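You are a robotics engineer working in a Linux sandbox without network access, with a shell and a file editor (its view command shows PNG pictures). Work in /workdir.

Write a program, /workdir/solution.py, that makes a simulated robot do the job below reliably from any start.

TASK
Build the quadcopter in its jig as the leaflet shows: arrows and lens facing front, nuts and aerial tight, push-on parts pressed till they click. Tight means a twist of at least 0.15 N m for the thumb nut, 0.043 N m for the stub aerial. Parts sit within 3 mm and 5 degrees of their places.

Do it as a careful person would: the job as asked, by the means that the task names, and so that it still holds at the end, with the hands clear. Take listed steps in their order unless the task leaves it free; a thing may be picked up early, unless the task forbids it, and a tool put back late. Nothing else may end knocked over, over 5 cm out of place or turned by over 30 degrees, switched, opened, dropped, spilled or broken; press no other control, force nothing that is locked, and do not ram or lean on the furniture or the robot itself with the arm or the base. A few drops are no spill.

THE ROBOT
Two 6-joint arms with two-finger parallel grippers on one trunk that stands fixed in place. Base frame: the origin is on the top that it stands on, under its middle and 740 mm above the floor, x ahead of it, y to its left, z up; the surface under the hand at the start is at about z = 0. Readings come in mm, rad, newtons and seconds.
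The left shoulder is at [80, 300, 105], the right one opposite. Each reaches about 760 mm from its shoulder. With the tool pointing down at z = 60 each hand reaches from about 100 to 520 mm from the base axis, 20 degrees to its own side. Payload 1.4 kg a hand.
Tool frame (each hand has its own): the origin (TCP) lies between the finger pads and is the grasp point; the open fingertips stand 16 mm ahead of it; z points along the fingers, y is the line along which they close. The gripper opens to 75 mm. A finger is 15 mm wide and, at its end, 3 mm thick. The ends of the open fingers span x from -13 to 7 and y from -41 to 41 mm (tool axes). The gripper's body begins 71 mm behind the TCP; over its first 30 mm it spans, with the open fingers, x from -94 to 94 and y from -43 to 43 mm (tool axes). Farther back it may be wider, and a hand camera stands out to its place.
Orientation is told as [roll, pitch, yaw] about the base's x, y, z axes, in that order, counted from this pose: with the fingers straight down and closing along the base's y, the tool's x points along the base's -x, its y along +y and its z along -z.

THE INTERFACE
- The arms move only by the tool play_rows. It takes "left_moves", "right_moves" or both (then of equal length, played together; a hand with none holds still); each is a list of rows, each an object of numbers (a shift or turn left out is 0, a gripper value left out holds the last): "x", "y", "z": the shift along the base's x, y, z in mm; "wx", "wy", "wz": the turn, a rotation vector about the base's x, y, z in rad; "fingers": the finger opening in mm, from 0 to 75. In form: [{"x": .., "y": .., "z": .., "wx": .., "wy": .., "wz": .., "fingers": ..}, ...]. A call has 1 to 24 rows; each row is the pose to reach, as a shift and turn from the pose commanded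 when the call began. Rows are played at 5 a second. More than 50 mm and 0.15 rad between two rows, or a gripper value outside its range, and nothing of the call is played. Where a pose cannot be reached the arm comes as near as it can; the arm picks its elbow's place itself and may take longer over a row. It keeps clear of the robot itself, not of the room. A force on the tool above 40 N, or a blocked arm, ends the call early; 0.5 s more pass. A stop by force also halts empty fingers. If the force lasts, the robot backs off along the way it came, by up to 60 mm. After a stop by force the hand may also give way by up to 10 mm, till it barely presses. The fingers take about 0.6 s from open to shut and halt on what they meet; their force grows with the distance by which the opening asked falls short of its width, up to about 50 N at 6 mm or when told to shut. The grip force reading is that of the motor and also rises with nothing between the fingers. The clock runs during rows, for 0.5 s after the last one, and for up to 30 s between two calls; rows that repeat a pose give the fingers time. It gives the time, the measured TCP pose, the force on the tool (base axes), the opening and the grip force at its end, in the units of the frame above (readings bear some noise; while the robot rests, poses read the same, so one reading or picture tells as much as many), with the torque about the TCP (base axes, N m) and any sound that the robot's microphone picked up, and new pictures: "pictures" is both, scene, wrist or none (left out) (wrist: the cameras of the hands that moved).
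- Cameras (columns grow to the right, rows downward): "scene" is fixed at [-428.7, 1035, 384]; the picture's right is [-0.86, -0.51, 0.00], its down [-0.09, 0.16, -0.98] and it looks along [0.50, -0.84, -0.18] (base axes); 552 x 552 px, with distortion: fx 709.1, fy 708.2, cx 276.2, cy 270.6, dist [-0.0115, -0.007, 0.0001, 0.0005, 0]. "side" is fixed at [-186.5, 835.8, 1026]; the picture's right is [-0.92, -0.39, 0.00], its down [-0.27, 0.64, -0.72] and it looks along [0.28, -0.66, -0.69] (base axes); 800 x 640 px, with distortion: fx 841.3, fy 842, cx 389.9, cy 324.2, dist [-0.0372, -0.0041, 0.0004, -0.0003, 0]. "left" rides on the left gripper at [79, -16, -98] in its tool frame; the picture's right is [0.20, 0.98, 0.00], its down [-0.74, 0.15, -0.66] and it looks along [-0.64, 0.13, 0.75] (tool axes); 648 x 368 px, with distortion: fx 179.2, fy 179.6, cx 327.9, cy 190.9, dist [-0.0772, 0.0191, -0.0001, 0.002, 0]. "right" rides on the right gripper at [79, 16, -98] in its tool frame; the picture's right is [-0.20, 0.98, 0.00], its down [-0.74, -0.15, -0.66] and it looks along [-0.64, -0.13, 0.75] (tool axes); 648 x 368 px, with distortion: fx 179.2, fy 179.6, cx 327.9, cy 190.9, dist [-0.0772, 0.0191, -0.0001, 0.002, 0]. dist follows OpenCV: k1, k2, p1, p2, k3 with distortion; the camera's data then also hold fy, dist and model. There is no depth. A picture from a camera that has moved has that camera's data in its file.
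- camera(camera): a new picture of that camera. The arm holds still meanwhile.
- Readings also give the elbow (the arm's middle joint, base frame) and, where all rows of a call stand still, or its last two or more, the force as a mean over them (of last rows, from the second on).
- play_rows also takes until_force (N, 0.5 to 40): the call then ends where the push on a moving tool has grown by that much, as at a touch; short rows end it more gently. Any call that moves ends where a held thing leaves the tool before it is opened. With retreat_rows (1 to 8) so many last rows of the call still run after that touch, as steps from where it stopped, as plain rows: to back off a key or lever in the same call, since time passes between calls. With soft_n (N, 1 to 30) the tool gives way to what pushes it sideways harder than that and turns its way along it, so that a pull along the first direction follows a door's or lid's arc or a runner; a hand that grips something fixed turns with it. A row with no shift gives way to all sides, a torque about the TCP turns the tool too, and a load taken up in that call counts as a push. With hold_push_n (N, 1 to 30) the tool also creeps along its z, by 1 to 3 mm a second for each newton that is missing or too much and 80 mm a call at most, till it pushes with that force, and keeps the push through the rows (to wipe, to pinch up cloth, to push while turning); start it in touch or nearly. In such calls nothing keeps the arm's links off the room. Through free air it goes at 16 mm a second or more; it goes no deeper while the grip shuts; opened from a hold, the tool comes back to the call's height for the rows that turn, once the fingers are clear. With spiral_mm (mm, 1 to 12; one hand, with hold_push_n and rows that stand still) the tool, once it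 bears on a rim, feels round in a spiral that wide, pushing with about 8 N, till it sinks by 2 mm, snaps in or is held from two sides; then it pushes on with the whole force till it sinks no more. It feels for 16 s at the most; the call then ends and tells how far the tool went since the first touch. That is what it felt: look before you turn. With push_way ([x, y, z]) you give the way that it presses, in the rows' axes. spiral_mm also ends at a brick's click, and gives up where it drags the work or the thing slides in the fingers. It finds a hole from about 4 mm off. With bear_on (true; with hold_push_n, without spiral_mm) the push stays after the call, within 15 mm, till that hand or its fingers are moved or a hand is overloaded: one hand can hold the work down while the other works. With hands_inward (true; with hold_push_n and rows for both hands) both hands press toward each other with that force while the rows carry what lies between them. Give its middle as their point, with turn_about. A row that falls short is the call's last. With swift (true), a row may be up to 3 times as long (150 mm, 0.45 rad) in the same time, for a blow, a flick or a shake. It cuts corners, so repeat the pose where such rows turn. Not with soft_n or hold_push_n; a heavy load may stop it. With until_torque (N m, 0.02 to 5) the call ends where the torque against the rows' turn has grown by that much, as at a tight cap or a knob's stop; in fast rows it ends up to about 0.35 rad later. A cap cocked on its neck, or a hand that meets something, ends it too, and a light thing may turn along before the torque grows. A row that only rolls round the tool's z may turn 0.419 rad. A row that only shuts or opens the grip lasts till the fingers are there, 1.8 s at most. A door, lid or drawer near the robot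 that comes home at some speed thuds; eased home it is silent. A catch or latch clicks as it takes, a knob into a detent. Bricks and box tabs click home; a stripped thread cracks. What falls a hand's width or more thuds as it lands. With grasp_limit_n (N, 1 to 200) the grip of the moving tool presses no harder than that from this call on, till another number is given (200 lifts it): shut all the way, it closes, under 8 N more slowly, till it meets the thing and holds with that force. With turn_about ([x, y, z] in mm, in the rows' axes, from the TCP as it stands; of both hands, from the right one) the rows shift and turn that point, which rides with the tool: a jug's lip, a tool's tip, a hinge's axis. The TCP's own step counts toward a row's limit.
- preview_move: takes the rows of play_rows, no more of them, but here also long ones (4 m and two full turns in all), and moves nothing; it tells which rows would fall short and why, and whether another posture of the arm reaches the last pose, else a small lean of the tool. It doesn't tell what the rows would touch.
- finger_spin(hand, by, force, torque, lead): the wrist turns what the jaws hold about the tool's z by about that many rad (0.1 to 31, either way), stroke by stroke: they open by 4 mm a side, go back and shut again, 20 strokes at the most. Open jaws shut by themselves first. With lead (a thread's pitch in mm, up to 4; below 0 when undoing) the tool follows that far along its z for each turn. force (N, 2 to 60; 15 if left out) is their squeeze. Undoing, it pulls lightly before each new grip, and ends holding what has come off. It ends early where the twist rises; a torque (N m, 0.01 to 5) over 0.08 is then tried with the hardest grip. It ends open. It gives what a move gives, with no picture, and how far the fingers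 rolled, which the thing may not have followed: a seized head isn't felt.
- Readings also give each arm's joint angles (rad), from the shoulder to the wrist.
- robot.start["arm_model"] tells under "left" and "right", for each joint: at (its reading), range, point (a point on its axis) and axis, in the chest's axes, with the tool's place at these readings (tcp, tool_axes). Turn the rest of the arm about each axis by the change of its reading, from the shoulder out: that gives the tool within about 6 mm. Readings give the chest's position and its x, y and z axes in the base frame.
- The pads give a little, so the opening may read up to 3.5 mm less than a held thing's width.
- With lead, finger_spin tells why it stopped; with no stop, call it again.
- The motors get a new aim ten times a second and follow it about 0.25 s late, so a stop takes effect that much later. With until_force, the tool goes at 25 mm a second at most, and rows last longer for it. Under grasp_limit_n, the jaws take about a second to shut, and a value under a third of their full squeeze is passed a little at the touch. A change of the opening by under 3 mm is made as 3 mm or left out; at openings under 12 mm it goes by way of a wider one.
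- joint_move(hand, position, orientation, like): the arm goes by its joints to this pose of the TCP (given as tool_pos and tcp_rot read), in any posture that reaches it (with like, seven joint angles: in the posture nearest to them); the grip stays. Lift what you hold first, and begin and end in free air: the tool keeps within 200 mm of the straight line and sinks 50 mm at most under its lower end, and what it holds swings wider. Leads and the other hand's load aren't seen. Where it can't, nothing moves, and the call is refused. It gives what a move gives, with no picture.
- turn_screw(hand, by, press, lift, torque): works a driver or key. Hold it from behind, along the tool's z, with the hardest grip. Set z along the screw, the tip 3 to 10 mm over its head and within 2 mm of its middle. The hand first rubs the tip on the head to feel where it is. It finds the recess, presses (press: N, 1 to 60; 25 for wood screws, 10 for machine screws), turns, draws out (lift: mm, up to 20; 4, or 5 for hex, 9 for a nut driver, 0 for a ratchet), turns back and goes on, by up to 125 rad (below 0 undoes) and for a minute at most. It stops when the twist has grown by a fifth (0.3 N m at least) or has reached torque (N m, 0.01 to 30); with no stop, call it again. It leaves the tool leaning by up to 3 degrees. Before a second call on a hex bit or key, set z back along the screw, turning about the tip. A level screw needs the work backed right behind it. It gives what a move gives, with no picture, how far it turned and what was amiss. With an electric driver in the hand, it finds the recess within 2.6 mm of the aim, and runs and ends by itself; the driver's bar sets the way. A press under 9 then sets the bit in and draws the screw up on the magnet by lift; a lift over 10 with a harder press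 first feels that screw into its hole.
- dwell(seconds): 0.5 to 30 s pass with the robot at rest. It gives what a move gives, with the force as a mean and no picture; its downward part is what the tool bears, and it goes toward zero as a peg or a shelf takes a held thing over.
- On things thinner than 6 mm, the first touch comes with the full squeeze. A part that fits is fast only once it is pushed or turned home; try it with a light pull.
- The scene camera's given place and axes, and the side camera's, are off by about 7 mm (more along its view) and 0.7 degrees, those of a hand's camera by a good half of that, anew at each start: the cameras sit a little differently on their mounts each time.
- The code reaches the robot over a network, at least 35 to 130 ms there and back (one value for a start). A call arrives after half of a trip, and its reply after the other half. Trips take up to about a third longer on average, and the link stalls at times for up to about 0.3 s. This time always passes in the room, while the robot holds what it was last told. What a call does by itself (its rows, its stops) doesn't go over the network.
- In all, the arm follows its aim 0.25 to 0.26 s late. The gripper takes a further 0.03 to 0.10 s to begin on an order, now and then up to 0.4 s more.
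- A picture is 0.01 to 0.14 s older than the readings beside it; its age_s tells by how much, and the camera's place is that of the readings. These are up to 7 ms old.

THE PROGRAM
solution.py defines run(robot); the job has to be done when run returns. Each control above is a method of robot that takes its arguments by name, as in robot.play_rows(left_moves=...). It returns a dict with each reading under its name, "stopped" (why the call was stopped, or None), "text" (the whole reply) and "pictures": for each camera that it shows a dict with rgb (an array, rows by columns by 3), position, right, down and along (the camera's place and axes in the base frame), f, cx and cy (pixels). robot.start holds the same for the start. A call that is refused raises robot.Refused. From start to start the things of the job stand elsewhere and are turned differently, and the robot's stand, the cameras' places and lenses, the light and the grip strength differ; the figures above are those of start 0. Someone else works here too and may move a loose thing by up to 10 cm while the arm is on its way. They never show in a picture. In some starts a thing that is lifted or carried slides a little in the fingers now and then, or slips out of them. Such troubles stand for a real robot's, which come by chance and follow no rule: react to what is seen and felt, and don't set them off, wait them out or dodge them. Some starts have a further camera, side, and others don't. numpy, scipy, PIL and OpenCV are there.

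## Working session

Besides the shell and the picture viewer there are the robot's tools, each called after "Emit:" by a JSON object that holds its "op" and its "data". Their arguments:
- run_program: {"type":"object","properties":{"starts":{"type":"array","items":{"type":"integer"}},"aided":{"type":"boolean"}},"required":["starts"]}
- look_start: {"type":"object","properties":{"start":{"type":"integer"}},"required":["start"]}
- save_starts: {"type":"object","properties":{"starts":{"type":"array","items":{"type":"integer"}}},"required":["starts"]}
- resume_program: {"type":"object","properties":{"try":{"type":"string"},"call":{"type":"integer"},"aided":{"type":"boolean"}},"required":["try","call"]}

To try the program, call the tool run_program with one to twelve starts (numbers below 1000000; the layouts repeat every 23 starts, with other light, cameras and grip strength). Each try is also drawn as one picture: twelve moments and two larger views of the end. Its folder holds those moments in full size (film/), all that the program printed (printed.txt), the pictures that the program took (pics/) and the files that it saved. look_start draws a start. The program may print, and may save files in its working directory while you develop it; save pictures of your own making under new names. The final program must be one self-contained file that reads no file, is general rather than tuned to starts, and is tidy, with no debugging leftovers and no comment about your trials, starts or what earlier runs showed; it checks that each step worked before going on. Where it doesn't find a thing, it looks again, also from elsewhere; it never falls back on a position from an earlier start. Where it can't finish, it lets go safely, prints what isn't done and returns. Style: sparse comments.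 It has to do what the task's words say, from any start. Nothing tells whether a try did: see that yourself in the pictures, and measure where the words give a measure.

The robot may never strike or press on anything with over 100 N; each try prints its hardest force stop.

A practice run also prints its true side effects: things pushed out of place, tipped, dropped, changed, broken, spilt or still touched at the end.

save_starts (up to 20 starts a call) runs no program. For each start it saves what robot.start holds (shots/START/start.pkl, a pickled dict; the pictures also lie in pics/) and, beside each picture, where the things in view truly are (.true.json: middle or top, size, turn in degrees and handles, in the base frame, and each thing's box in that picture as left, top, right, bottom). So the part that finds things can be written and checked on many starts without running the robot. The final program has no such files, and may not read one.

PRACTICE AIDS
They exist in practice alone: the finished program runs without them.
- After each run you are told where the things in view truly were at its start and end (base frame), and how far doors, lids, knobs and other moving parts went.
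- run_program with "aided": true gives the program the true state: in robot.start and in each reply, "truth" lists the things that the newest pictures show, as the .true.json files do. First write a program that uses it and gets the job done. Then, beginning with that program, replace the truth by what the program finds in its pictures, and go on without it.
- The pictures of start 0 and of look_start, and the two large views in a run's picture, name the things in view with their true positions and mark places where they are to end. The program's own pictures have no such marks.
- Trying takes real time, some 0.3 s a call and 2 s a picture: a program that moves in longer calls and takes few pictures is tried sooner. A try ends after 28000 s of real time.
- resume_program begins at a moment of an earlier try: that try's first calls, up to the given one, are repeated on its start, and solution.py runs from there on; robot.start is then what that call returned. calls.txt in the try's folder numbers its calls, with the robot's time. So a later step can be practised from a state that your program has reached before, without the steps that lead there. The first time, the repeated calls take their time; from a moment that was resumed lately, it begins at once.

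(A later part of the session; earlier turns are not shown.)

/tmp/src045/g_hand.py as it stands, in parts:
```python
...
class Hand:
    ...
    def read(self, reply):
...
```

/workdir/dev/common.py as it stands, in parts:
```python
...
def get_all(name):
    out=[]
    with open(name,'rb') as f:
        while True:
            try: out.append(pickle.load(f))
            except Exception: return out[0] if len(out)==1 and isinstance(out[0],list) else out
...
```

```bash
cd /workdir; awk '/^## step 6 /{c=1} /^## step 9 /{c=0} c' runs/045_start103/log.txt | cut -c1-170; ls runs/045_start103 | head -50; cat runs/045_start103/printed.txt | head
```

```text
## step 6 call 334 t 674 cpu 76 rss 271
== thumb nut [313. 289.] left via cost 6.9 pen 0.0 tilt 0/0 t 673.7
hover #50 sup 0.66 ext 166 match 0.22 shown 1.00 [ 2.2 -0.  -0.   0.   0.  -0.3] gap 37.8 F [0.7 0.3 0.1]
closed #51 sup 0.48 ext 152 match 0.13 shown 0.99 [ 0.  -0.3 -0.   0.   0.  -0. ] gap 23.5 F [ 0.3 -0.2 -1.2] [-0.6  0.4 -2.2  0.  -0.1  0.1]
held #52 sup 0.36 ext 152 match 0.05 shown 0.99 [-0. -0.  0.  0. -0. -0.] [0.39 0.29] slid 0.0
down [ 0.2  0.2 -0.8 -0.3 -0.2  0.1] gap 23.5 F [-1.  -1.4  3. ]
left #53 sup 0.52 ext 165 match 0.08 shown 1.00 [ 1.   0.4 -0.  -0.  -0.  -0.8]
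== thumb nut [159.  24.] right last cost 2.6 pen 0.0 tilt 0/0 t 704.3
hover #54 sup 0.67 ext 165 match 0.24 shown 1.00 [ 2.   1.5 -0.  -0.   0.  -0.6] gap 38.9 F [ 0.3  1.2 -0.3]
closed #55 sup 0.46 ext 151 match 0.16 shown 0.98 [-0.6  0.1 -0.   0.   0.  -0. ] gap 23.5 F [0.  1.1 0.1] [ 1.4 -0.9  0.2 -0.3 -0.  -0.1]
goal [ 425.2 -115.2   37.8]
jig #56 sup 0.49 ext 1721 [-0.4  0.2  0.7  0.1  0.1  0. ] [ 0.   0.4 -0.  -0.  -0.  -0.5]
held #57 sup 0.52 ext 151 match 0.06 shown 0.99 [ 0. -0. -0.  0.  0. -0.] [0.56 0.45] slid 0.0
jig #58 sup 0.48 ext 1824 [-0.3 -0.7  0.5  0.1  0.1  0.1] [ 0.   0.4  0.  -0.  -0.  -0.4]
held #59 sup 0.58 ext 151 match 0.02 shown 0.99 [ 0. -0.  0.  0.  0.  0.] [0.59 0.48] slid 0.0
lined up [ 0.2  0.3 15.8  0.  -0.1  0.1] [0. 0. 0.]
lowered [ 0.8  0.6 11.5  0.  -0.1  0.2] gap 23.5 F [ 3.5 -0.2  5.2]  TRUE [[419.0, -113.0, 60.0], 141.0, 0]
 stirred [ 2.3  1.1 11.7  0.  -0.2  0.2] gap 23.5 F [-4.5 -1.3 -0.7] TRUE [[421.0, -112.0, 61.0], 141.0, 1]
lowered [ 2.4  1.  11.8  0.1 -0.5  0.1] gap 23.5 F [0.4 0.4 1.4]  TRUE [[421.0, -112.0, 61.0], 141.0, 1]
 stirred [ 2.1 -1.1 12.   0.5 -1.2  0.2] gap 23.5 F [2.3 0.5 2.2] TRUE [[420.0, -114.0, 61.0], 141.0, 2]
lowered [ 1.6 -1.  11.7  0.3 -0.4 -0.1] gap 23.5 F [-0.8 -1.1  1.1]  TRUE [[420.0, -114.0, 61.0], 141.0, 1]
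jig #60 sup 0.48 ext 1789 [-0.3 -0.4  0.5  0.1  0.   0.1] [ 0.   0.3 -0.  -0.  -0.  -0.5]
held #61 sup 0.61 ext 151 match 0.02 shown 0.99 [ 0.  0. -0. -0.  0.  0.] [0.62 0.5 ] slid 0.0
lined up [-0.3 -0.  15.9  0.  -0.1 -0. ] [0. 0. 0.]
lowered [-0.3 -0.2  7.9 -0.   0.2  0.3] gap 23.5 F [-2.6 -1.6  0.3]  TRUE [[418.0, -115.0, 57.0], 141.0, 0]
lowered [ 0.6 -0.9  3.6  0.  -0.1 -0.2] gap 23.5 F [1.1 0.8 2.4]  TRUE [[419.0, -115.0, 52.0], 141.0, 0]
 stroke turned 0.20 gap 23.5 F [3.  0.9 0.9] [-0.08, 0.07, 0.03]  TRUE [[419.0, -114.0, 52.0], 129.0, 0]
 stroke turned 4.18 gap 23.2 F [ 1.5 -0.7  0.8] [-0.03, -0.16, 0.05]  TRUE [[419.0, -114.0, 52.0], -100.0, 0]
 stroke turned 8.18 gap 22.4 F [ 0.6  0.4 -0.7] [-0.12, 0.02, 0.04]  TRUE [[418.0, -114.0, 52.0], 25.0, 0]
 stroke turned 12.17 gap 22.4 F [-3.4 -1.   0.6] [0.1, -0.07, -0.03]  TRUE [[419.0, -114.0, 51.0], 160.0, 0]
 stroke turned 16.16 gap 22.4 F [1.4 1.  0.9] [0.0, -0.03, 0.04]  TRUE [[419.0, -114.0, 50.0], -66.0, 0]
 stroke turned 20.15 gap 22.4 F [3.2 1.7 1.4] [-0.17, 0.27, 0.06]  TRUE [[419.0, -115.0, 50.0], 70.0, 0]
 stroke turned 24.14 gap 22.4 F [1.8 1.8 0. ] [0.08, -0.12, 0.04]  TRUE [[419.0, -114.0, 49.0], -155.0, 0]
 stroke turned 28.13 gap 22.1 F [ 1.5  0.8 -0.2] [0.03, -0.18, 0.06]  TRUE [[419.0, -114.0, 49.0], -20.0, 0]
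 stroke turned 32.12 gap 22.4 F [ 1.   0.5 -1.1] [0.01, -0.05, 0.04]  TRUE [[419.0, -114.0, 48.0], 115.0, 0]
 stroke turned 36.11 gap 22.1 F [-0.7  0.   0.1] [0.14, -0.26, 0.01]  TRUE [[420.0, -114.0, 48.0], -109.0, 0]
 stroke turned 38.73 gap 22.1 F [-0.2  0.1  0.3] [-0.15, 0.11, -0.04] stopped in row 7 (right hand): the torque grew by the amount asked; th TRUE [[419.0, -114.0, 47.0], 
 stroke on gap 22.1 F [ 1.5 -1.1  1.9] [0.0, -0.01, 0.36]  TRUE [[419.0, -114.0, 47.0], 92.0, 0]
 stroke turned 39.07 gap 23.8 F [0.5 1.7 1.7] [-0.26, -0.17, -0.04] stopped in row 3 (right hand): the torque grew by the amount asked; th TRUE [[419.0, -114.0, 48.0], 91
 stroke on gap 23.2 F [ 0.   0.9 -0.5] [0.03, 0.03, 0.15]  TRUE [[419.0, -114.0, 47.0], 89.0, 0]
fitted #62 sup 0.70 ext 166 match 0.14 shown 1.00 [ 0.2  0.1 -0.   0.  -0.1  0.6]
## step 7 call 421 t 874 cpu 81 rss 271
== thumb nut [263. 220.] left via cost 6.8 pen 0.0 tilt 0/0 t 874.5
hover #63 sup 0.66 ext 165 match 0.24 shown 1.00 [ 1.4 -0.3 -0.   0.   0.  -0.2] gap 38.6 F [ 1.2 -0.3 -0.6]
closed #64 sup 0.43 ext 141 match 0.13 shown 0.94 [-0.1 -0.4 -0.   0.   0.  -0. ] gap 22.4 F [ 0.3 -1.1  0.2] [ 0.4 -0.2 -0.  -0.1  0.  -0. ]
held #65 sup 0.35 ext 137 match 0.07 shown 0.94 [-0.1 -0.1  0.1  0.  -0.  -0. ] [0.39 0.3 ] slid 0.0
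down [ 0.5 -0.1 -0.4 -0.1  0.   0.2] gap 22.4 F [-0.2  0.7  3.3]
left #66 sup 0.48 ext 167 match 0.07 shown 1.00 [ 1.  -0.4 -0.   0.  -0.  -0.2]
== thumb nut [159.  24.] right last cost 2.6 pen 0.0 tilt 0/0 t 912.4
hover #67 sup 0.66 ext 165 match 0.23 shown 1.00 [ 1.6  1.1 -0.  -0.   0.  -0.6] gap 38.3 F [-0.1  1.1  0.1]
closed #68 sup 0.49 ext 152 match 0.17 shown 0.99 [ 0.7 -0.6  0.   0.   0.  -0. ] gap 23.5 F [ 0.   0.7 -0.6] [ 0.1 -0.4 -0.8 -0.3 -0.1 -0.1]
goal [ 357.4 -115.2   37.8]
jig #69 sup 0.47 ext 946 [-0.3  0.5  0.3  0.  -0.1  0. ] [ 0.2  0.2 -0.  -0.   0.  -0.6]
held #70 sup 0.29 ext 152 match 0.04 shown 0.99 [-0.  0.  0. -0. -0. -0.] [ 0.3  0.2  0.1  9.7  4.  -1.7] slid 0.0
jig #71 sup 0.44 ext 963 [-0.6  0.8  0.2  0.  -0.1  0.2] [ 0.2  0.2 -0.  -0.   0.  -0.7]
held #72 sup 0.28 ext 152 match 0.04 shown 0.99 [-0.  0.  0. -0. -0.  0.] [ 0.3  0.2  0.1  8.6  4.6 -0.6] slid 0.0
lined up [-1.4 -1.3 14.2 -0.2  0.4  0.1] [0. 0. 0.]
lowered [-0.1 -0.7 10.9 -0.   0.  -0.2] gap 23.5 F [0.5 0.1 3.5]  TRUE [[350.0, -116.0, 61.0], -24.0, 0]
 stirred [ 0.6 -1.  11.1 -0.3  0.1  0.2] gap 23.5 F [-1.   0.2  0.6] TRUE [[351.0, -115.0, 61.0], -23.0, 1]
lowered [-0.3  0.1 11.3  0.1 -0.2  0.2] gap 23.5 F [0.7 0.2 2.4]  TRUE [[351.0, -115.0, 60.0], -23.0, 1]
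 stirred [ 0.1  0.1  7.2  0.6 -0.5  0.5] gap 23.5 F [ 0.7  1.3 -0.1] TRUE [[351.0, -115.0, 56.0], -23.0, 1]
lowered [-0.3 -0.5  7.4  0.   0.1  0.1] gap 23.5 F [-0.9 -1.8 -1.1]  TRUE [[351.0, -115.0, 57.0], -23.0, 0]
lowered [ 0.4  0.7  2.9  0.2  0.1 -0.1] gap 23.5 F [ 0.7 -0.8  1.8]  TRUE [[351.0, -114.0, 52.0], -24.0, 0]
 stroke turned 3.29 gap 23.5 F [0.6 1.2 1.9] [-0.14, -0.19, 0.01]  TRUE [[351.0, -114.0, 52.0], 148.0, 0]
 stroke turned 7.37 gap 23.8 F [1.6 0.8 1.6] [-0.14, -0.12, 0.06]  TRUE [[351.0, -114.0, 51.0], -85.0, 0]
 stroke turned 11.46 gap 23.2 F [-0.6 -0.5 -0.4] [0.07, -0.08, 0.05]  TRUE [[351.0, -114.0, 51.0], 39.0, 0]
 stroke turned 15.55 gap 22.4 F [ 0.7 -0.4  1.9] [-0.03, -0.33, 0.01]  TRUE [[351.0, -114.0, 50.0], 165.0, 0]
 stroke turned 19.64 gap 22.1 F [3.6 2.2 0.2] [-0.19, 0.06, 0.07]  TRUE [[351.0, -114.0, 50.0], -64.0, 0]
 stroke turned 23.73 gap 23.2 F [3.2 0.8 1.7] [-0.3, 0.25, -0.01]  TRUE [[351.0, -114.0, 49.0], 63.0, 0]
 stroke turned 27.82 gap 23.8 F [2.9 1.9 1.6] [-0.27, 0.27, 0.05]  TRUE [[351.0, -114.0, 49.0], -171.0, 0]
 stroke turned 31.90 gap 23.5 F [-2.3 -2.   0.9] [0.07, -0.26, 0.04]  TRUE [[352.0, -114.0, 48.0], -45.0, 0]
 stroke turned 35.99 gap 22.4 F [-0.4 -0.1  0.2] [-0.05, 0.05, 0.0]  TRUE [[351.0, -114.0, 48.0], 76.0, 0]
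 stroke turned 38.70 gap 22.1 F [-1.2 -0.7 -0.6] [-0.04, 0.13, -0.01] stopped in row 8 (right hand): the torque grew by the amount asked; th TRUE [[351.0, -114.0, 47.0], 
 stroke on gap 22.4 F [-0.7 -1.1 -1.1] [0.02, -0.15, 0.42]  TRUE [[351.0, -114.0, 47.0], -85.0, 0]
 stroke turned 39.05 gap 23.8 F [0.  0.8 0.4] [0.01, 0.0, -0.07] stopped in row 3 (right hand): the torque grew by the amount asked; th TRUE [[351.0, -114.0, 47.0], -84.0
 stroke on gap 22.7 F [ 0.2  0.4 -0.4] [-0.03, 0.09, 0.03]  TRUE [[351.0, -114.0, 47.0], -85.0, 0]
fitted #73 sup 0.63 ext 169 match 0.18 shown 1.00 [ 0.4 -0.   0.5 -0.  -0.1  0.5]
## step 8 call 514 t 1081 cpu 88 rss 271
== thumb nut [251. 348.] left last cost 3.6 pen 0.0 tilt 9/9 t 1081.2
hover #74 sup 0.73 ext 165 match 0.31 shown 1.00 [ 1.5 -0.4 -0.   0.   0.   0.8] gap 39.4 F [-0.1  0.2  1.2]
closed #75 sup 0.48 ext 133 match 0.20 shown 0.93 [ 0.4 -0.3 -0.   0.   0.   0. ] gap 22.1 F [-0.7 -0.3  0.7] [ 0.6 -0.2  1.2 -0.2 -0.2 -0.2]
goal [357.4 -47.4  37.8]
jig #76 sup 0.46 ext 880 [ 0.7 -0.5 -0.4  0.  -0.1  0.1] [ 0.3  0.  -0.  -0.   0.  -0.4]
held #77 sup 0.56 ext 133 match 0.30 shown 0.93 [-0.1  0.1 -0.1 -0.  -0.   0. ] [0.7  0.58] slid 0.0
jig #78 sup 0.46 ext 837 [ 0.2 -0.8 -0.2 -0.  -0.   0. ] [ 0.3 -0.  -0.  -0.   0.  -0.5]
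held #79 sup 0.59 ext 133 match 0.29 shown 0.93 [-0.  0. -0.  0.  0. -0.] [0.74 0.63] slid 0.0
lined up [-0.2 -0.6 13.4 -0.1  0.2 -0. ] [0. 0. 0.]
lowered [ 1.6  0.1  7.1  0.2 -0.2  0.1] gap 22.1 F [-2.   2.5 -1.8]  TRUE [[351.0, -45.0, 56.0], 22.0, 0]
lowered [ 1.2 -0.5  3.9 -0.1 -0.1  0.1] gap 22.1 F [ 1.3 -1.1  1.3]  TRUE [[351.0, -46.0, 52.0], 22.0, 0]
 stroke turned 2.09 gap 22.1 F [ 2.8 -3.2  2.6] [0.27, 0.25, 0.08]  TRUE [[351.0, -46.0, 52.0], -98.0, 0]
 stroke turned 6.08 gap 22.4 F [ 1.4 -0.6  0.6] [0.03, 0.18, 0.06]  TRUE [[351.0, -46.0, 51.0], 36.0, 0]
 stroke turned 10.07 gap 22.4 F [ 0.2 -0.1 -1.5] [-0.02, -0.13, 0.06]  TRUE [[351.0, -46.0, 51.0], 172.0, 0]
 stroke turned 14.06 gap 22.1 F [ 1.4 -2.2  1.8] [0.06, 0.05, 0.06]  TRUE [[351.0, -46.0, 50.0], -54.0, 0]
 stroke turned 18.05 gap 22.4 F [ 1.9 -3.3 -1. ] [0.06, 0.03, 0.02]  TRUE [[351.0, -46.0, 50.0], 81.0, 0]
 stroke turned 22.05 gap 22.4 F [-1.   1.9 -0.5] [-0.05, -0.05, 0.0]  TRUE [[351.0, -46.0, 50.0], -145.0, 0]
 stroke turned 26.04 gap 22.4 F [-1.7  3.4  0.5] [-0.08, 0.0, -0.03]  TRUE [[351.0, -46.0, 49.0], -10.0, 0]
 stroke turned 30.04 gap 22.4 F [-2.4  1.   0.1] [0.13, 0.16, 0.06]  TRUE [[351.0, -46.0, 49.0], 126.0, 0]
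 stroke turned 34.03 gap 22.4 F [ 2.3 -2.3  0.2] [-0.04, -0.05, 0.01]  TRUE [[351.0, -46.0, 48.0], -98.0, 0]
 stroke turned 38.03 gap 22.1 F [-2.   1.7  0. ] [0.16, 0.13, 0.06]  TRUE [[351.0, -46.0, 48.0], 36.0, 0]
 stroke turned 38.84 gap 22.4 F [-0.7 -0.2  0. ] [0.09, -0.13, -0.05] stopped in row 10 (left hand): the torque grew by the amount asked; th TRUE [[351.0, -46.0, 48.0], -
 stroke on gap 22.1 F [-1.3  0.5 -0.1] [-0.08, -0.05, 0.23]  TRUE [[351.0, -46.0, 48.0], -20.0, 0]
 stroke turned 39.19 gap 23.0 F [ 0.6  0.8 -0.2] [-0.14, 0.14, -0.1] stopped in row 3 (left hand): the torque grew by the amount asked; the TRUE [[351.0, -46.0, 47.0], -1
 stroke on gap 21.9 F [-1.9  1.9  0.7] [0.2, 0.2, 0.23]  TRUE [[351.0, -46.0, 47.0], -21.0, 0]
fitted #80 sup 0.74 ext 166 match 0.34 shown 1.00 [ 0.5 -0.4  0.3 -0.   0.   0.6]
measured motor arm sup 0.40 ext 530 [-0.3  0.1  0.  -0.   0.   0.1]
measured motor arm sup 0.51 ext 815 [ 0.  -0.1  0.  -0.  -0.  -0.1]
measured motor arm sup 0.57 ext 559 [-0.1 -0.3  0.  -0.  -0.  -0. ]
measured motor arm sup 0.47 ext 810 [ 2.6  2.5  0.  -0.   0.  -3.9]
measured power board sup 0.44 ext 2165 [-0.1  0.   0.  -0.  -0.  -0. ]
calls.txt
ck_1000_s17.pkl
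ck_1060_s18.pkl
ck_1095_s19.pkl
ck_126_s2.pkl
ck_180_s3.pkl
ck_238_s4.pkl
ck_264_s5.pkl
ck_334_s6.pkl
ck_421_s7.pkl
ck_514_s8.pkl
ck_573_s9.pkl
ck_635_s10.pkl
ck_663_s11.pkl
ck_66_s0.pkl
ck_714_s12.pkl
ck_750_s13.pkl
ck_837_s14.pkl
ck_933_s15.pkl
ck_969_s16.pkl
ck_96_s1.pkl
film
film.png
log.txt
notes.pkl
pics
plays.pkl
printed.txt
solution.py
views.pkl
```

```bash
cd /workdir; cat dev/n.py; cat dev/lib.py; sed -n 1,400p src/b_vision.py
```

```text
exec(open('dev/lib.py').read())
ims=[]; lab=[]; S=int(os.environ.get('S',2)); cache={}
def get(a):
    f,k=a.split(':')
    if f not in cache: cache[f]=load_notes(os.path.basename(sorted(glob.glob('runs/%s*'%f))[0]))
    return cache[f][int(k)]
for a in sys.argv[1:]:
    tag,v,bs=get(a); v.spread=None
    bodies=[Body(getattr(SHARED[n],'model',SHARED[n]),T) for n,T in bs]; v.riders=[(gripper_model(round(v.gap)),inv(MOUNT[v.side]))]
    e=fit([v],bodies,(1.5,))[0] if bodies else None
    crop=tuple(map(int,os.environ['CROP'].split(','))) if 'CROP' in os.environ else None
    if crop is None:
        uv=v.project(apply(bodies[0].T,bodies[0].model.corners)); m=(uv.min(0)+uv.max(0))/2; r=int(os.environ.get('R',70)); m=np.clip(m,r,v.size-r).astype(int); crop=(m[0]-r,m[1]-r,m[0]+r,m[1]+r)
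    if os.environ.get('BOTH') or os.environ.get('RAW'): ims.append(draw(v,None,S,crop)); lab.append(a+' '+tag)
    if not os.environ.get('RAW'): ims.append(draw(v,e,S,crop)); lab.append('%s %s %.2f'%(a,tag,bodies[0].support if bodies else 0))
montage(ims,int(os.environ.get('COLS',3)),labels=lab)
import glob as _g, os as _os
for f in sorted(_g.glob(_os.environ.get('SRC','/workdir/src')+'/[a-y]_*.py'))+['/workdir/dev/tools.py','/workdir/dev/plot.py']: exec(compile(open(f).read(),f,'exec'))
def toolT(e,h): return pose(e[h+'_tool_pos'],Rotation.from_euler('xyz',e[h+'_tcp_rot']).as_matrix()@DOWN)
class NoRobot:
    start=pickle.load(open('/workdir/shots/0/start.pkl','rb'))
def truth(s):
    th={}
    for f in glob.glob(f'/workdir/shots/{s%23}/pics/*.true.json'):
        for x in json.load(open(f))['things']: th[(x['name'],tuple(x['centre']))]=x
    return list(th.values())
def load_layout(s):
    D=pickle.load(open(f'/workdir/dev/layout{s}.pkl','rb')); c=Cell(NoRobot()); c.cal.errors=D['errors']; c.jig=Body(JIG.model,D['jig'])
    c.table,c.table_turn,c.leaflet=D['table']; c.measured=c.surveyed=True
    K={k.name:k for k in KINDS}; c.parts=[Part(K[n],T,r) for n,r,T in D['parts']]
    for h in c.hands: h.q=h.aim=PARKED
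    c.lay_ground(); return c
exec(compile(open('/workdir/dev/common.py').read(),'common','exec'))
_os.environ['NOPUT']='1'
def load_ck(folder,n): return load_state(glob.glob('/workdir/runs/%s/ck_%s*.pkl'%(folder,'%d_'%n if isinstance(n,int) else '*_'+n))[0],None)
def find_pic(folder,d):
    fs=[f for f in sorted(glob.glob('/workdir/runs/%s/pics/*_%s.png'%(folder,d['side'])),key=lambda f:abs(int(os.path.basename(f).split('_')[0])-1.3*d['call']))]
    for f in fs:
        if f not in HASH: HASH[f]=int(cv2.imread(f)[::3,::3].sum())
        if HASH[f]==d['hash']: return cv2.imread(f)[...,::-1].copy()
HASH={}
def view_of(d,folder):
    v=object.__new__(View); d=dict({'gap':75},**d); v.riders=[]
    if 'raw' in d: v.exposure=Exposure(np.uint8(d.pop('raw')))
    else: v.exposure=Exposure(find_pic(folder,d),d.pop('gain'),d.pop('light'))
    v.__dict__.update(d); v.riders=[(gripper_model(round(v.gap)),inv(MOUNT[v.side]))]; return v
class load_notes:
    def __init__(s,folder): s.folder=folder; s.L=get_all('/workdir/runs/%s/notes.pkl'%folder)
    def __len__(s): return len(s.L)
    def __getitem__(s,k): tag,d,b=s.L[k]; return tag,view_of(d,s.folder),b
def load_views(folder): return [view_of(d,folder) for d in get_all('/workdir/runs/%s/views.pkl'%folder)]

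# ---------------------------------------------------------------- shape models

class Solid:
    """A convex piece of a model. Its colour is that of an upward face when the table looks like TABLE."""

    def __init__(self, points, colour, trust=1.0):
        self.points = np.array(points, float)
        self.colour, self.trust = np.array(colour, float), trust

    def moved(self, T):
        return Solid(apply(T, self.points), self.colour, self.trust)


def box(x, y, z, colour, trust=1.0):
    return Solid(list(itertools.product(x, y, z)), colour, trust)


def slab(outline, z, colour, trust=1.0):
    return Solid([(x, y, h) for x, y in outline for h in z], colour, trust)


def lathe(profile, colour, at=(0, 0), trust=1.0, sides=None):
    """A convex body of revolution; profile lists (radius, height)."""
    widest = max(r for r, _ in profile)
    n = sides or (12 if widest < 4.2 else 20 if widest < 9.2 else 32)
    a = np.arange(n) * 2 * PI / n
    grow = 1 if sides else 1 + (PI / n) ** 2 / 3
    return Solid([(at[0] + r * grow * c, at[1] + r * grow * s, z) for r, z in profile
                  for c, s in zip(np.cos(a), np.sin(a))], colour, trust)


def rod(r, z, colour, at=(0, 0), trust=1.0):
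    return lathe([(r, z[0]), (r, z[1])], colour, at, trust)


def spot(r, z, colour, at=(0, 0), trust=1.0):
    return rod(r, (z - 0.06, z + 0.06), colour, at, trust)


def skin(solids, spacing):
    """Points over the surfaces of convex solids."""
    points = []
    for s in solids:
        for tri in s.points[ConvexHull(s.points).simplices]:
            n = int(norm(tri - tri[[1, 2, 0]]).max() / spacing * 2) + 1
            points += [np.array([(i, j, n - i - j) for i in range(n + 1) for j in range(n + 1 - i)]) / n @ tri]
    points = np.vstack(points)
    corners = np.vstack([s.points for s in solids if len(s.points) < 12] + [points[:1]])
    return np.vstack([corners, points[np.unique((points / spacing).round(), axis=0, return_index=True)[1]]])


class Model:
    """Solids, with sample points along their edges."""

    def __init__(self, solids, spacing=2.0):
        self.solids = solids
        self.corners = np.vstack([s.points for s in solids])
        self.planes, samples, base = [], [], 0
        for k, s in enumerate(solids):
            hull = ConvexHull(s.points)
            eq = hull.equations
            self.planes.append(eq[np.unique(eq.round(5), axis=0, return_index=True)[1]])
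            for f, (tri, around) in enumerate(zip(hull.simplices, hull.neighbors)):
                for c, g in enumerate(around):
                    i, j = tri[c - 1], tri[c - 2]
                    length = norm(s.points[i] - s.points[j])
                    if g < f or eq[f, :3] @ eq[g, :3] > 0.9999 or length < 0.5 or not s.trust:
                        continue
                    n = max(1, round(length / spacing))
                    samples += [(k, base + i, base + j, (m + 0.5) / n, length / n, *eq[f, :3], *eq[g, :3])
                                for m in range(n)]
            base += len(s.points)
        samples = np.array(samples).reshape(-1, 11)
        self.owner, self.first, self.second = samples[:, :3].astype(int).T
        self.share, self.length = samples[:, 3], samples[:, 4]
        self.face_a, self.face_b = samples[:, 5:8], samples[:, 8:]
        along = self.corners[self.second] - self.corners[self.first]
        self.points = self.corners[self.first] + along * self.share[:, None]
        self.along = unit(along)
        self.sharp = (self.face_a * self.face_b).sum(1) < 0.6
        self.centres = np.array([(s.points.min(0) + s.points.max(0)) / 2 for s in solids])
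        self.radii = np.array([norm(s.points - c).max() for s, c in zip(solids, self.centres)])
        self.colours = np.array([s.colour for s in solids])
        self.trust = np.array([s.trust for s in solids])

    def cast(self, eye, rays, depth):
        """For rays that meet the model nearer than depth (which is updated): the solid and its normal."""
        solid, normal = np.full(len(rays), -1), np.zeros((len(rays), 3))
        to = self.centres - eye
        near = (to ** 2).sum(1)[:, None] - np.maximum(to @ rays.T, 0) ** 2 < self.radii[:, None] ** 2
        for k in np.flatnonzero(near.any(1)):
            idx, eq = np.flatnonzero(near[k]), self.planes[k]
            slope = rays[idx] @ eq[:, :3].T + 1e-12
            t = -(eq[:, :3] @ eye + eq[:, 3]) / slope
            entry = np.where(slope < 0, t, -np.inf)
            face, t_in = entry.argmax(1), entry.max(1)
            hit = (t_in > 0) & (t_in < np.where(slope > 0, t, np.inf).min(1)) & (t_in < depth[idx])
            idx = idx[hit]
            depth[idx], solid[idx], normal[idx] = t_in[hit], k, eq[face[hit], :3]
        return solid, normal


class Body:
    """A model at a pose. spread is None for a known pose, else the prior's 6 x 6 covariance."""

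    def __init__(self, model, T, spread=None, tracked=True):
        self.model, self.T, self.spread, self.tracked = model, T, spread, tracked
        self.support = 0.0


def spread_of(shift, turn, R=np.eye(3)):
    """Covariance from standard deviations (mm, degrees) along the axes R."""
    S = np.zeros((6, 6))
    S[:3, :3] = R @ np.diag(np.ones(3) * np.square(shift)) @ R.T
    S[3:, 3:] = R @ np.diag(np.ones(3) * np.square(np.multiply(turn, DEG))) @ R.T
    return S


# ---------------------------------------------------------------- pictures

TABLE, NEXT_BENCH = np.array([135., 143., 160.]), np.array([172., 160., 140.])
UNSHADE = np.eye(3) - 0.65 * np.outer(unit(TABLE), unit(TABLE))
Layers = collections.namedtuple('Layers', 'image tones bare burnt')


def tones(rgb):
    """Brightness and two colour ratios, on a logarithmic scale."""
    log = np.log(np.maximum(rgb, 0) + 12)
    return np.stack([log.mean(-1), log[..., 0] - log[..., 1], log[..., 2] - log[..., 1]], -1)


class Exposure:
    """A picture, with the gains by colour and by place that give the table its usual colour."""

    def __init__(self, raw, gain=1.0, light=np.ones((2, 2))):
        self.raw, self.gain, self.light = raw, np.float32(gain), np.float32(light)


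@functools.lru_cache(4)
def develop(exposure):
    image = exposure.raw * exposure.gain / cv2.resize(exposure.light, exposure.raw.shape[1::-1])[..., None]
    tone = tones(cv2.GaussianBlur(image, (0, 0), 0.7))
    d = tone - np.float32(tones(TABLE))
    unlike = (d[..., 0] / np.where(d[..., 0] > 0, 0.14, 0.2)) ** 2 + (norm(d[..., 1:]) / 0.04) ** 2
    return Layers(image, tone, np.float32(np.exp(-0.5 * unlike)), np.uint8(exposure.raw.min(-1) > 235))


class View:
    """A picture with its camera's pose T.

    riders are the models that move with the camera. brink is the table's left edge: its normal and distance.
    """

    brink = (0, 1, np.inf)

    def __init__(self, picture, T):
        self.T, self.spread, self.riders = T, None, []
        self.focal = np.array([picture['f'], picture.get('fy', picture['f'])])
        self.centre = np.array([picture['cx'], picture['cy']])
        self.dist = np.array(picture.get('dist', np.zeros(5)), float)
        self.exposure = Exposure(np.array(picture['rgb'], np.uint8))
        self.size = np.array(self.exposure.raw.shape[1::-1])

    def layers(self):
        return develop(self.exposure)

    def pixels(self, local):
        z = np.maximum(local[..., 2], 1e-3)
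        x, y = np.clip(local[..., 0] / z, -4, 4), np.clip(local[..., 1] / z, -4, 4)
        k1, k2, p1, p2, k3 = self.dist
        r2 = x * x + y * y
        g = 1 + r2 * (k1 + r2 * (k2 + r2 * k3))
        return np.stack([x * g + 2 * p1 * x * y + p2 * (r2 + 2 * x * x),
                         y * g + 2 * p2 * x * y + p1 * (r2 + 2 * y * y)], -1) * self.focal + self.centre

    def project(self, points):
        return self.pixels((points - self.T[:3, 3]) @ self.T[:3, :3])

    def rays(self, uv):
        K = np.array([[self.focal[0], 0, self.centre[0]], [0, self.focal[1], self.centre[1]], [0, 0, 1]])
        flat = cv2.undistortPointsIter(np.array(uv, float).reshape(-1, 1, 2), K, self.dist, None, None,
                                       (cv2.TERM_CRITERIA_COUNT, 20, 0)).reshape(-1, 2)
        return unit(np.c_[flat, np.ones(len(flat))]) @ self.T[:3, :3].T

    def on_plane(self, uv, z):
        rays = self.rays(uv)
        return self.T[:3, 3] + rays * ((z - self.T[2, 3]) / np.minimum(rays[:, 2], -0.02))[:, None]

    def inside(self, uv, border=3):
        return ((uv > border) & (uv < self.size - 1 - border)).all(-1)

    def sample(self, uv, layer='image'):
        image = getattr(self.layers(), layer)
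        flat = np.asarray(uv, np.float32).reshape(-1, 2)
        grid = np.zeros((len(flat) // 512 + 1, 512, 2), np.float32)
        grid.reshape(-1, 2)[:len(flat)] = flat
        got = cv2.remap(image, grid, None, cv2.INTER_LINEAR, borderMode=cv2.BORDER_REPLICATE)
        return got.reshape(-1, *image.shape[2:])[:len(flat)].reshape(*uv.shape[:-1], *image.shape[2:])

    def with_riders(self, bodies):
        return bodies + [Body(m, self.T @ T, tracked=False) for m, T in self.riders]

    def trace(self, bodies, rays):
        """Per ray: the body and solid that it meets (-1: none), the distance and the expected colour."""
        depth = np.full(len(rays), 1e5)
        which, solid = np.full(len(rays), -1), np.full(len(rays), -1)
        ground = self.T[:2, 3] - rays[:, :2] * self.T[2, 3] / np.minimum(rays[:, 2:], -0.02)
        colour = np.where((ground @ self.brink[:2] > self.brink[2])[:, None], NEXT_BENCH, TABLE)
        for b, body in enumerate(bodies):
            R = body.T[:3, :3]
            s, normal = body.model.cast((self.T[:3, 3] - body.T[:3, 3]) @ R, rays @ R, depth)
            hit = s >= 0
            which[hit], solid[hit] = b, s[hit]
            shade = 0.58 + 0.42 * np.maximum(normal[hit] @ R[2], -0.3)
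            colour[hit] = body.model.colours[s[hit]] * shade[:, None]
        return which, solid, depth, colour


class Edges:
    """The edge points of the tracked bodies that a view should show."""

    def __init__(self, view, bodies):
        eye, found = view.T[:3, 3], []
        for b, body in enumerate(bodies):
            if not body.tracked:
                continue
            m = body.model
            to_eye = (eye - body.T[:3, 3]) @ body.T[:3, :3] - m.points
            a, c = (to_eye * m.face_a).sum(1) > 0, (to_eye * m.face_b).sum(1) > 0
            idx = np.flatnonzero((a != c) | (a & m.sharp))
            found.append(np.c_[np.full(len(idx), b), idx, m.owner[idx], m.points[idx], apply(body.T, m.points[idx]),
                               m.along[idx] @ body.T[:3, :3].T, m.length[idx], m.trust[m.owner[idx]]])
        rows = np.vstack(found)
        rows = rows[view.inside(view.project(rows[:, 6:9]), 4)]
        body, index, owner = rows[:, :3].astype(int).T
        world, along = rows[:, 6:9], rows[:, 9:12]
        uv = view.project(world)
        tangent = (view.project(world + 0.1 * along) - uv) * 10
        normal = unit(tangent) @ np.array([[0., 1.], [-1., 0.]])
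        distance = norm(world - eye)
        side = unit(np.cross(world - eye, along))
        side *= np.sign(((view.project(world + 0.1 * side) - uv) * normal).sum(1))[:, None]
        side *= 0.7 * distance[:, None] / view.focal[0]
        rays = unit(np.vstack([world - side, world + side]) - eye)
        which, solid, depth, colour = (a.reshape(2, len(uv), *a.shape[1:])
                                       for a in view.trace(view.with_riders(bodies), rays))
        own = (which == body) & (solid == owner)
        covered = ~own & (depth < distance - 2.5)
        change = colour[1] - colour[0]
        keep = own.any(0) & ~covered.any(0) & (norm(change) > 22)
        self.body, self.index, self.local = body[keep], index[keep], rows[keep, 3:6]
        self.uv, self.normal, self.change = uv[keep], normal[keep], change[keep]
        self.sides, self.behind = colour[:, keep], which[:, keep]
        self.weight = (np.minimum(norm(tangent) * rows[:, 12], 4) / 3 * rows[:, 13])[keep]

    def response(self, view, uv):
        """How much the picture looks like each edge at the given pixels (n, k, 2): 0 to about 1."""
        n = self.normal[:, None]
        t = n @ np.array([[0., -0.6], [0.6, 0.]])
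        before = (view.sample(uv - n + t) + view.sample(uv - n - t)) / 2
        after = (view.sample(uv + n + t) + view.sample(uv + n - t)) / 2
        step, change = (after - before) @ UNSHADE, self.change @ UNSHADE
        rise = (step * unit(change)[:, None]).sum(-1)
        match = np.maximum(rise, 0) / (norm(step) + 1)
        return rise, match ** 2 * np.tanh(np.maximum(rise, 0) / (0.3 * norm(change)[:, None] + 2.5))

    def search(self, view, reach):
        """Finds each edge along its normal, within reach pixels."""
        offsets = np.arange(-reach - 0.5, reach + 0.6, 0.5)
        rise, score = self.response(view, self.uv[:, None] + offsets[:, None] * self.normal[:, None])
        peak = (rise[:, 1:-1] >= rise[:, :-2]) & (rise[:, 1:-1] > rise[:, 2:])
        k = (score[:, 1:-1] * peak * np.exp(-0.7 * (offsets[1:-1] / reach) ** 2)).argmax(1)
        n = np.arange(len(k))
        lo, mid, hi = rise[n, k], rise[n, k + 1], rise[n, k + 2]
        self.offset = offsets[k + 1] + 0.25 * np.clip((hi - lo) / np.maximum(2 * mid - lo - hi, 1e-3), -1, 1)
        self.score = score[n, k + 1] * peak[n, k]
        self.seen = self.uv + self.offset[:, None] * self.normal

    def best_shift(self, view, reach, mask=None):
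        """The shift of the whole outline in the picture that suits it best."""
        mask = np.ones(len(self.uv), bool) if mask is None else mask
        steps = np.arange(-reach, reach + 0.1, 1.0 if reach < 9 else 1.5)
        shifts = np.array(list(itertools.product(steps, steps)))
        some = self.subset(np.flatnonzero(mask)[::max(1, mask.sum() // 350)])
        total = some.weight @ some.response(view, some.uv[:, None] + shifts)[1] / max(some.weight.sum(), 1e-6)
        k = (total * np.exp(-0.15 * (norm(shifts) / reach) ** 2)).argmax()
        return shifts[k], total[k]

    def subset(self, idx):
        part = object.__new__(Edges)
        part.uv, part.normal, part.change, part.weight = (self.uv[idx], self.normal[idx], self.change[idx],
                                                          self.weight[idx])
        return part

    def residuals(self, view, bodies):
        """Edge distances in pixels, with the world points and the distances' slopes by them."""
        Ts = np.array([b.T for b in bodies])[self.body]
        world = np.einsum('nij,nj->ni', Ts[:, :3, :3], self.local) + Ts[:, :3, 3]
        uv = view.project(world[:, None] + np.vstack([np.zeros(3), 0.05 * np.eye(3)]))
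        slope = ((uv[:, 1:] - uv[:, :1]) * self.normal[:, None]).sum(-1) / 0.05
        return ((self.seen - uv[:, 0]) * self.normal).sum(1), world, slope


EDGE_NOISE = 1.0


def fit(views, bodies, reaches=(5, 3, 2), coarse=0):
    """Moves the views and bodies that have a spread until the models' edges lie on the pictures' edges.

    Leaves in each body the share of its outline that was found (support) and its length in pixels (extent),
    and in each free item its covariance (doubt).
    """
    free = [item for item in views + bodies if item.spread is not None]
    slot = {id(item): slice(6 * k, 6 * k + 6) for k, item in enumerate(free)}
    priors = [(item.T, np.linalg.inv(item.spread)) for item in free]
    H = np.eye(6 * len(free))
    for stage, reach in enumerate(((0,) if coarse else ()) + tuple(reaches)):
        edges = [Edges(view, bodies) for view in views]
        for view, e in zip(views, edges):
            if not reach:
                e.seen, e.score = e.uv.copy(), np.ones(len(e.uv))
                for b in np.unique(e.body):
                    if view.spread is not None or bodies[b].spread is not None:
                        e.seen[e.body == b] += e.best_shift(view, coarse, e.body == b)[0]
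            elif len(e.uv):
                e.search(view, reach)
            else:
                e.seen, e.score = e.uv, np.zeros(0)
        for it in range(4 if free else 0):
            H, g = np.zeros((6 * len(free),) * 2), np.zeros(6 * len(free))
            for item, (T0, info) in zip(free, priors):
                s = slot[id(item)]
                H[s, s] += info
                g[s] += info @ gap_between(T0, item.T)
            for view, e in zip(views, edges):
                r, world, slope = e.residuals(view, bodies)
                J = np.zeros((len(r), len(g)))
                if view.spread is not None:
                    J[:, slot[id(view)]] = -np.c_[slope, np.cross(world - view.T[:3, 3], slope)]
                for b, body in enumerate(bodies):
                    if body.spread is not None:
                        m = e.body == b
                        J[m, slot[id(body)]] = np.c_[slope[m], np.cross(world[m] - body.T[:3, 3], slope[m])]
                soft = max(reach * (0.6, 0.4, 0.3, 0.25)[it], 0.5) if reach else 30
                w = e.weight * e.score / (1 + (r / soft) ** 2) ** 2 / EDGE_NOISE ** 2
                if not reach:
                    w *= 0.1
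                H += J.T @ (J * w[:, None])
                g += J.T @ (w * r)
            step = np.linalg.solve(H, g)
            for item in free:
                item.T = nudged(item.T, step[slot[id(item)]])
    doubt = np.linalg.inv(H)
    for item in free:
        item.doubt = doubt[slot[id(item)], slot[id(item)]]
    found, extent = np.zeros(len(bodies)), np.zeros(len(bodies))
    for view, e in zip(views, edges):
        e.miss = e.residuals(view, bodies)[0]
        np.add.at(found, e.body, e.weight * np.minimum(e.score * 1.5, 1) * np.exp(-0.5 * (e.miss / 0.8) ** 2))
        np.add.at(extent, e.body, e.weight)
    for body, f, n in zip(bodies, found, extent):
        body.support, body.extent = f / max(n, 1e-6), 3 * n
    return edges
```

```bash
cd /workdir; ls runs/045_start103/pics | sed -n 60,75p; grep -n "^fitted\|## step [56] " runs/045_start103/log.txt | head -8; python - <<'E'
exec(open('dev/lib.py').read())
P=get_all('runs/045_start103/plays.pkl')
for p in P:
    if 320<p['n']<=336: print(p['n'],p['side'],len(p['aims']),p['q'].round(2),p['t'])
E
cat src/c_models.py | head -90
```

```text
079_right.png
082_right.json
082_right.png
085_right.json
085_right.png
087_right.json
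087_right.png
090_right.json
090_right.png
094_right.json
094_right.png
1004_right.json
1004_right.png
1010_right.json
1010_right.png
1013_right.json
16:fitted #6 sup 0.58 ext 376 match 0.30 shown 0.90 [ 0.7 -0.9 -0.1  0.1 -0.1 -0.2]
31:fitted #13 sup 0.60 ext 338 match 0.39 shown 0.91 [-0.1 -0.3 -0.1 -0.1 -0.   0.4]
50:fitted #24 sup 0.70 ext 712 match 0.38 shown 0.97 [ 0.1  0.3 -0.4 -0.2 -0.7 -0.1]
73:fitted #35 sup 0.65 ext 737 match 0.40 shown 0.98 [-0.6 -0.8 -0.2 -0.3 -0.1  0.5]
86:fitted #42 sup 0.46 ext 1201 match 0.21 shown 0.90 [ 1.1 -0.4  0.3  0.  -0.1 -0.2]
87:## step 5 call 264 t 493 cpu 70 rss 271
119:fitted #49 sup 0.83 ext 170 match 0.49 shown 1.00 [ 0.1 -0.3  0.4  0.1 -0.2  0.6]
126:## step 6 call 334 t 674 cpu 76 rss 271
321 left 17 [-0.79  1.    0.55  1.48  1.26 -1.19] 647.7
322 left 28 [-0.77  0.82  0.9   1.1   1.53 -0.07] 653.0
323 left 7 [-0.76  0.82  0.9   1.1   1.62  0.18] 655.0
324 left 13 [-0.79  0.96  0.65  1.39  1.28 -1.07] 658.6
325 left 27 [-0.79  0.95  0.65  1.38  1.29 -1.03] 659.5
326 left 7 [-0.78  0.9   0.77  1.26  1.34 -0.78] 661.5
327 left 3 [-0.79  0.89  0.77  1.26  1.33 -0.75] 662.9
328 left 3 [-0.79  0.94  0.58  1.39  1.34 -0.74] 664.0
329 left 1 [-0.79  0.94  0.58  1.39  1.34 -0.74] 664.8
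330 left 12 [-0.56  0.75  0.93  1.34  1.94 -1.39] 668.2
331 left 4 [-0.56  0.74  1.03  1.26  1.94 -1.39] 669.5
332 left 1 [-0.56  0.74  1.03  1.26  1.94 -1.39] 670.3
333 left 9 [-0.75  0.43  1.43  0.86  1.56 -1.22] 673.0
334 left 1 [-0.75  0.43  1.43  0.86  1.56 -1.22] 673.7
335 left 14 [ 0.12  0.29  1.63  1.37  1.61 -0.38] 679.4
336 left 1 [ 0.12  0.29  1.63  1.37  1.61 -0.38] 680.1


# ---------------------------------------------------------------- the things, in mm, as they sit in the finished quadcopter

GREY, BLACK, STEEL, WHITE = (178, 175, 170), (62, 62, 64), (190, 190, 190), (205, 205, 208)
MOSS, BRASS, HOLE, COAL = (68, 84, 74), (170, 135, 60), (25, 25, 28), (52, 52, 56)
RED, SAGE, COPPER, GREEN = (175, 52, 47), (85, 105, 97), (120, 75, 45), (55, 97, 70)
BLUE, YELLOW, SLATE = (48, 76, 135), (205, 155, 58), (88, 91, 99)
TEAL, ORANGE = (46, 135, 153), (215, 95, 42)
DECK, STUD, MAST = 30.0, 33.9, 59.8
CORNERS = [(1, 1), (1, -1), (-1, -1), (-1, 1)]


def rounded(x, y, z, r, colour):
    cuts = [(0, r, r), (r, 0, r), (r, r, 0), (0.42 * r,) * 3, (0.3 * r, 0.3 * r, r), (0.3 * r, r, 0.3 * r),
            (r, 0.3 * r, 0.3 * r)]
    return Solid([p for a, b, c in cuts for p in itertools.product((a - x, x - a), (b - y, y - b), (c, z - c))], colour)


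def rim(x, y, wall, z, colour):
    inner = (x[0] + wall, x[1] - wall)
    return [box((x[0], inner[0]), (-y, y), z, colour), box((inner[1], x[1]), (-y, y), z, colour),
            box(inner, (-y, wall - y), z, colour), box(inner, (y - wall, y), z, colour)]


def arrow(base, tip, width, z):
    return slab([(base, -width), (base, width), (tip, 0)], (z, z + 0.2), WHITE)


def plate_solids():
    z = (DECK - 3, DECK)
    solids = [box((-43.5, 43.5), (-43.5, 43.5), z, BLACK), arrow(6.9, -9.5, 7.7, DECK),
              box((-77.3, -43.5), (-15.7, 15.7), z, BLACK), box((43.5, 89.2), (-32.2, 32.2), z, BLACK),
              box((-11.75, 11.75), (-69.4, -43.5), z, BLACK), box((-11.75, 11.75), (43.5, 69.4), z, BLACK),
              rod(4.6, (DECK, 36.4), BRASS, (0, -MAST)), rod(2.7, (36.4, 42.2), BRASS, (0, -MAST)),
              rod(2.9, (DECK, 40), STEEL, (0, MAST))]
    solids += rim((-76.1, -49.3), 14.38, 3, (DECK, 35.2), YELLOW) + rim((50.5, 87.15), 31.57, 2.9, (DECK, 37.9), MOSS)
    for a, b in CORNERS:
        solids += [rod(2.25, (DECK, 50.8), STEEL, (STUD * a, STUD * b)), rod(1.46, (DECK, 34.7), STEEL, (20.9 * a, 20.9 * b))]
    return solids


def stand_solids():
    solids = [box((-97, 97), (-97, 97), (0, 8), GREY)]
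    for a, b in CORNERS:
        solids += [rod(10.7, (8, DECK), GREY, (79.7 * a, 79.7 * b)), rod(10, (8, 12), HOLE, (STUD * a, STUD * b), 0.3),
                   rod(5.4, (12, DECK - 3), HOLE, (STUD * a, STUD * b), 0.3)]
    return solids


def finger_solids(gap):
    solids = []
    for s in (-1, 1):
        tip = [(6.2, 0.2, 15.8), (6.2, 2.8, 15.8), (-5.8, 0.2, 15.8), (-5.8, 2.8, 15.8)]
        knee = [(6.3, 0.2, -11.4), (6.3, 7.6, -11.4), (-27, 0.2, -11.4), (-27, 3, -11.4)]
        root = [(6.1, 0.2, -44.7), (6.1, 21.6, -44.7), (-43, 0.2, -27), (-63, 0.2, -42), (-63, 15, -42)]
        solids += [Solid([(x, s * (gap / 2 + y), z) for x, y, z in piece], BLACK) for piece in (tip + knee, knee + root)]
        solids.append(box((-94, 9), (s * (gap / 2 + 0.2), s * (gap / 2 + 30)), (-70, -42.5), BLACK, 0))
    return solids + [box((-94, 12), (-50, 50), (-160, -62), BLACK, 0)]


@functools.lru_cache(64)
def gripper_model(gap):
    return Model(finger_solids(gap), 1.5)


def arm_solids():
    wires = [box((-50, -11), (y - 0.9, y + 0.9), (4.2, 5), colour, 0.2)
             for y, colour in ((1.9, (160, 135, 65)), (0, COAL), (-1.9, (140, 68, 58)))]
    return [box((-89.2, -8), (-8.1, 8.1), (0, 4.2), SAGE), rod(12.4, (0, 4.21), SAGE), rod(10, (4.2, 8.5), COPPER),
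            lathe([(11.7, 8.5), (11.7, 18.6), (7.7, 20.8)], COAL), rod(1.66, (20.8, 27.8), STEEL),
            spot(2.94, 4.2, HOLE, (-65.05, 0)), spot(2.37, 4.2, HOLE, (-83.44, 0))] + wires


def board_solids():
    solids = [box((-43, 43), (-43, 43), (0, 2.5), GREEN), box((-13.5, 13.5), (-13.5, 13.5), (2.5, 13.2), (150, 150, 153)),
              arrow(-30.3, -41.9, 5.4, 2.5), box((32, 41), (-9.1, 9.1), (2.5, 4), YELLOW)]
    for s in (-1, 1):
        solids += [rod(1.66, (13.2, 18.8), BRASS, (0, 10 * s))] + [spot(3, 2.5, HOLE, (x, 34 * s)) for x in (-34, 34)]
        solids += [box((x - 3.07, x + 3.07), (29.4 * s, 37.4 * s), (2.5, 3), COAL) for x in (-12, 0, 12)]
    return solids


def controller_solids():
    return [box((-16, 16), (-16, 16), (0, 8.55), BLUE), arrow(-0.3, -12.2, 5.6, 8.55),
            box((6.1, 13.85), (-5.9, 5.9), (8.55, 9.4), COAL)] + [spot(2.2, 8.55, HOLE, (0, y)) for y in (-10, 10)]


def propeller_solids(colour, twist):
    a = np.arange(24) * PI / 12
```

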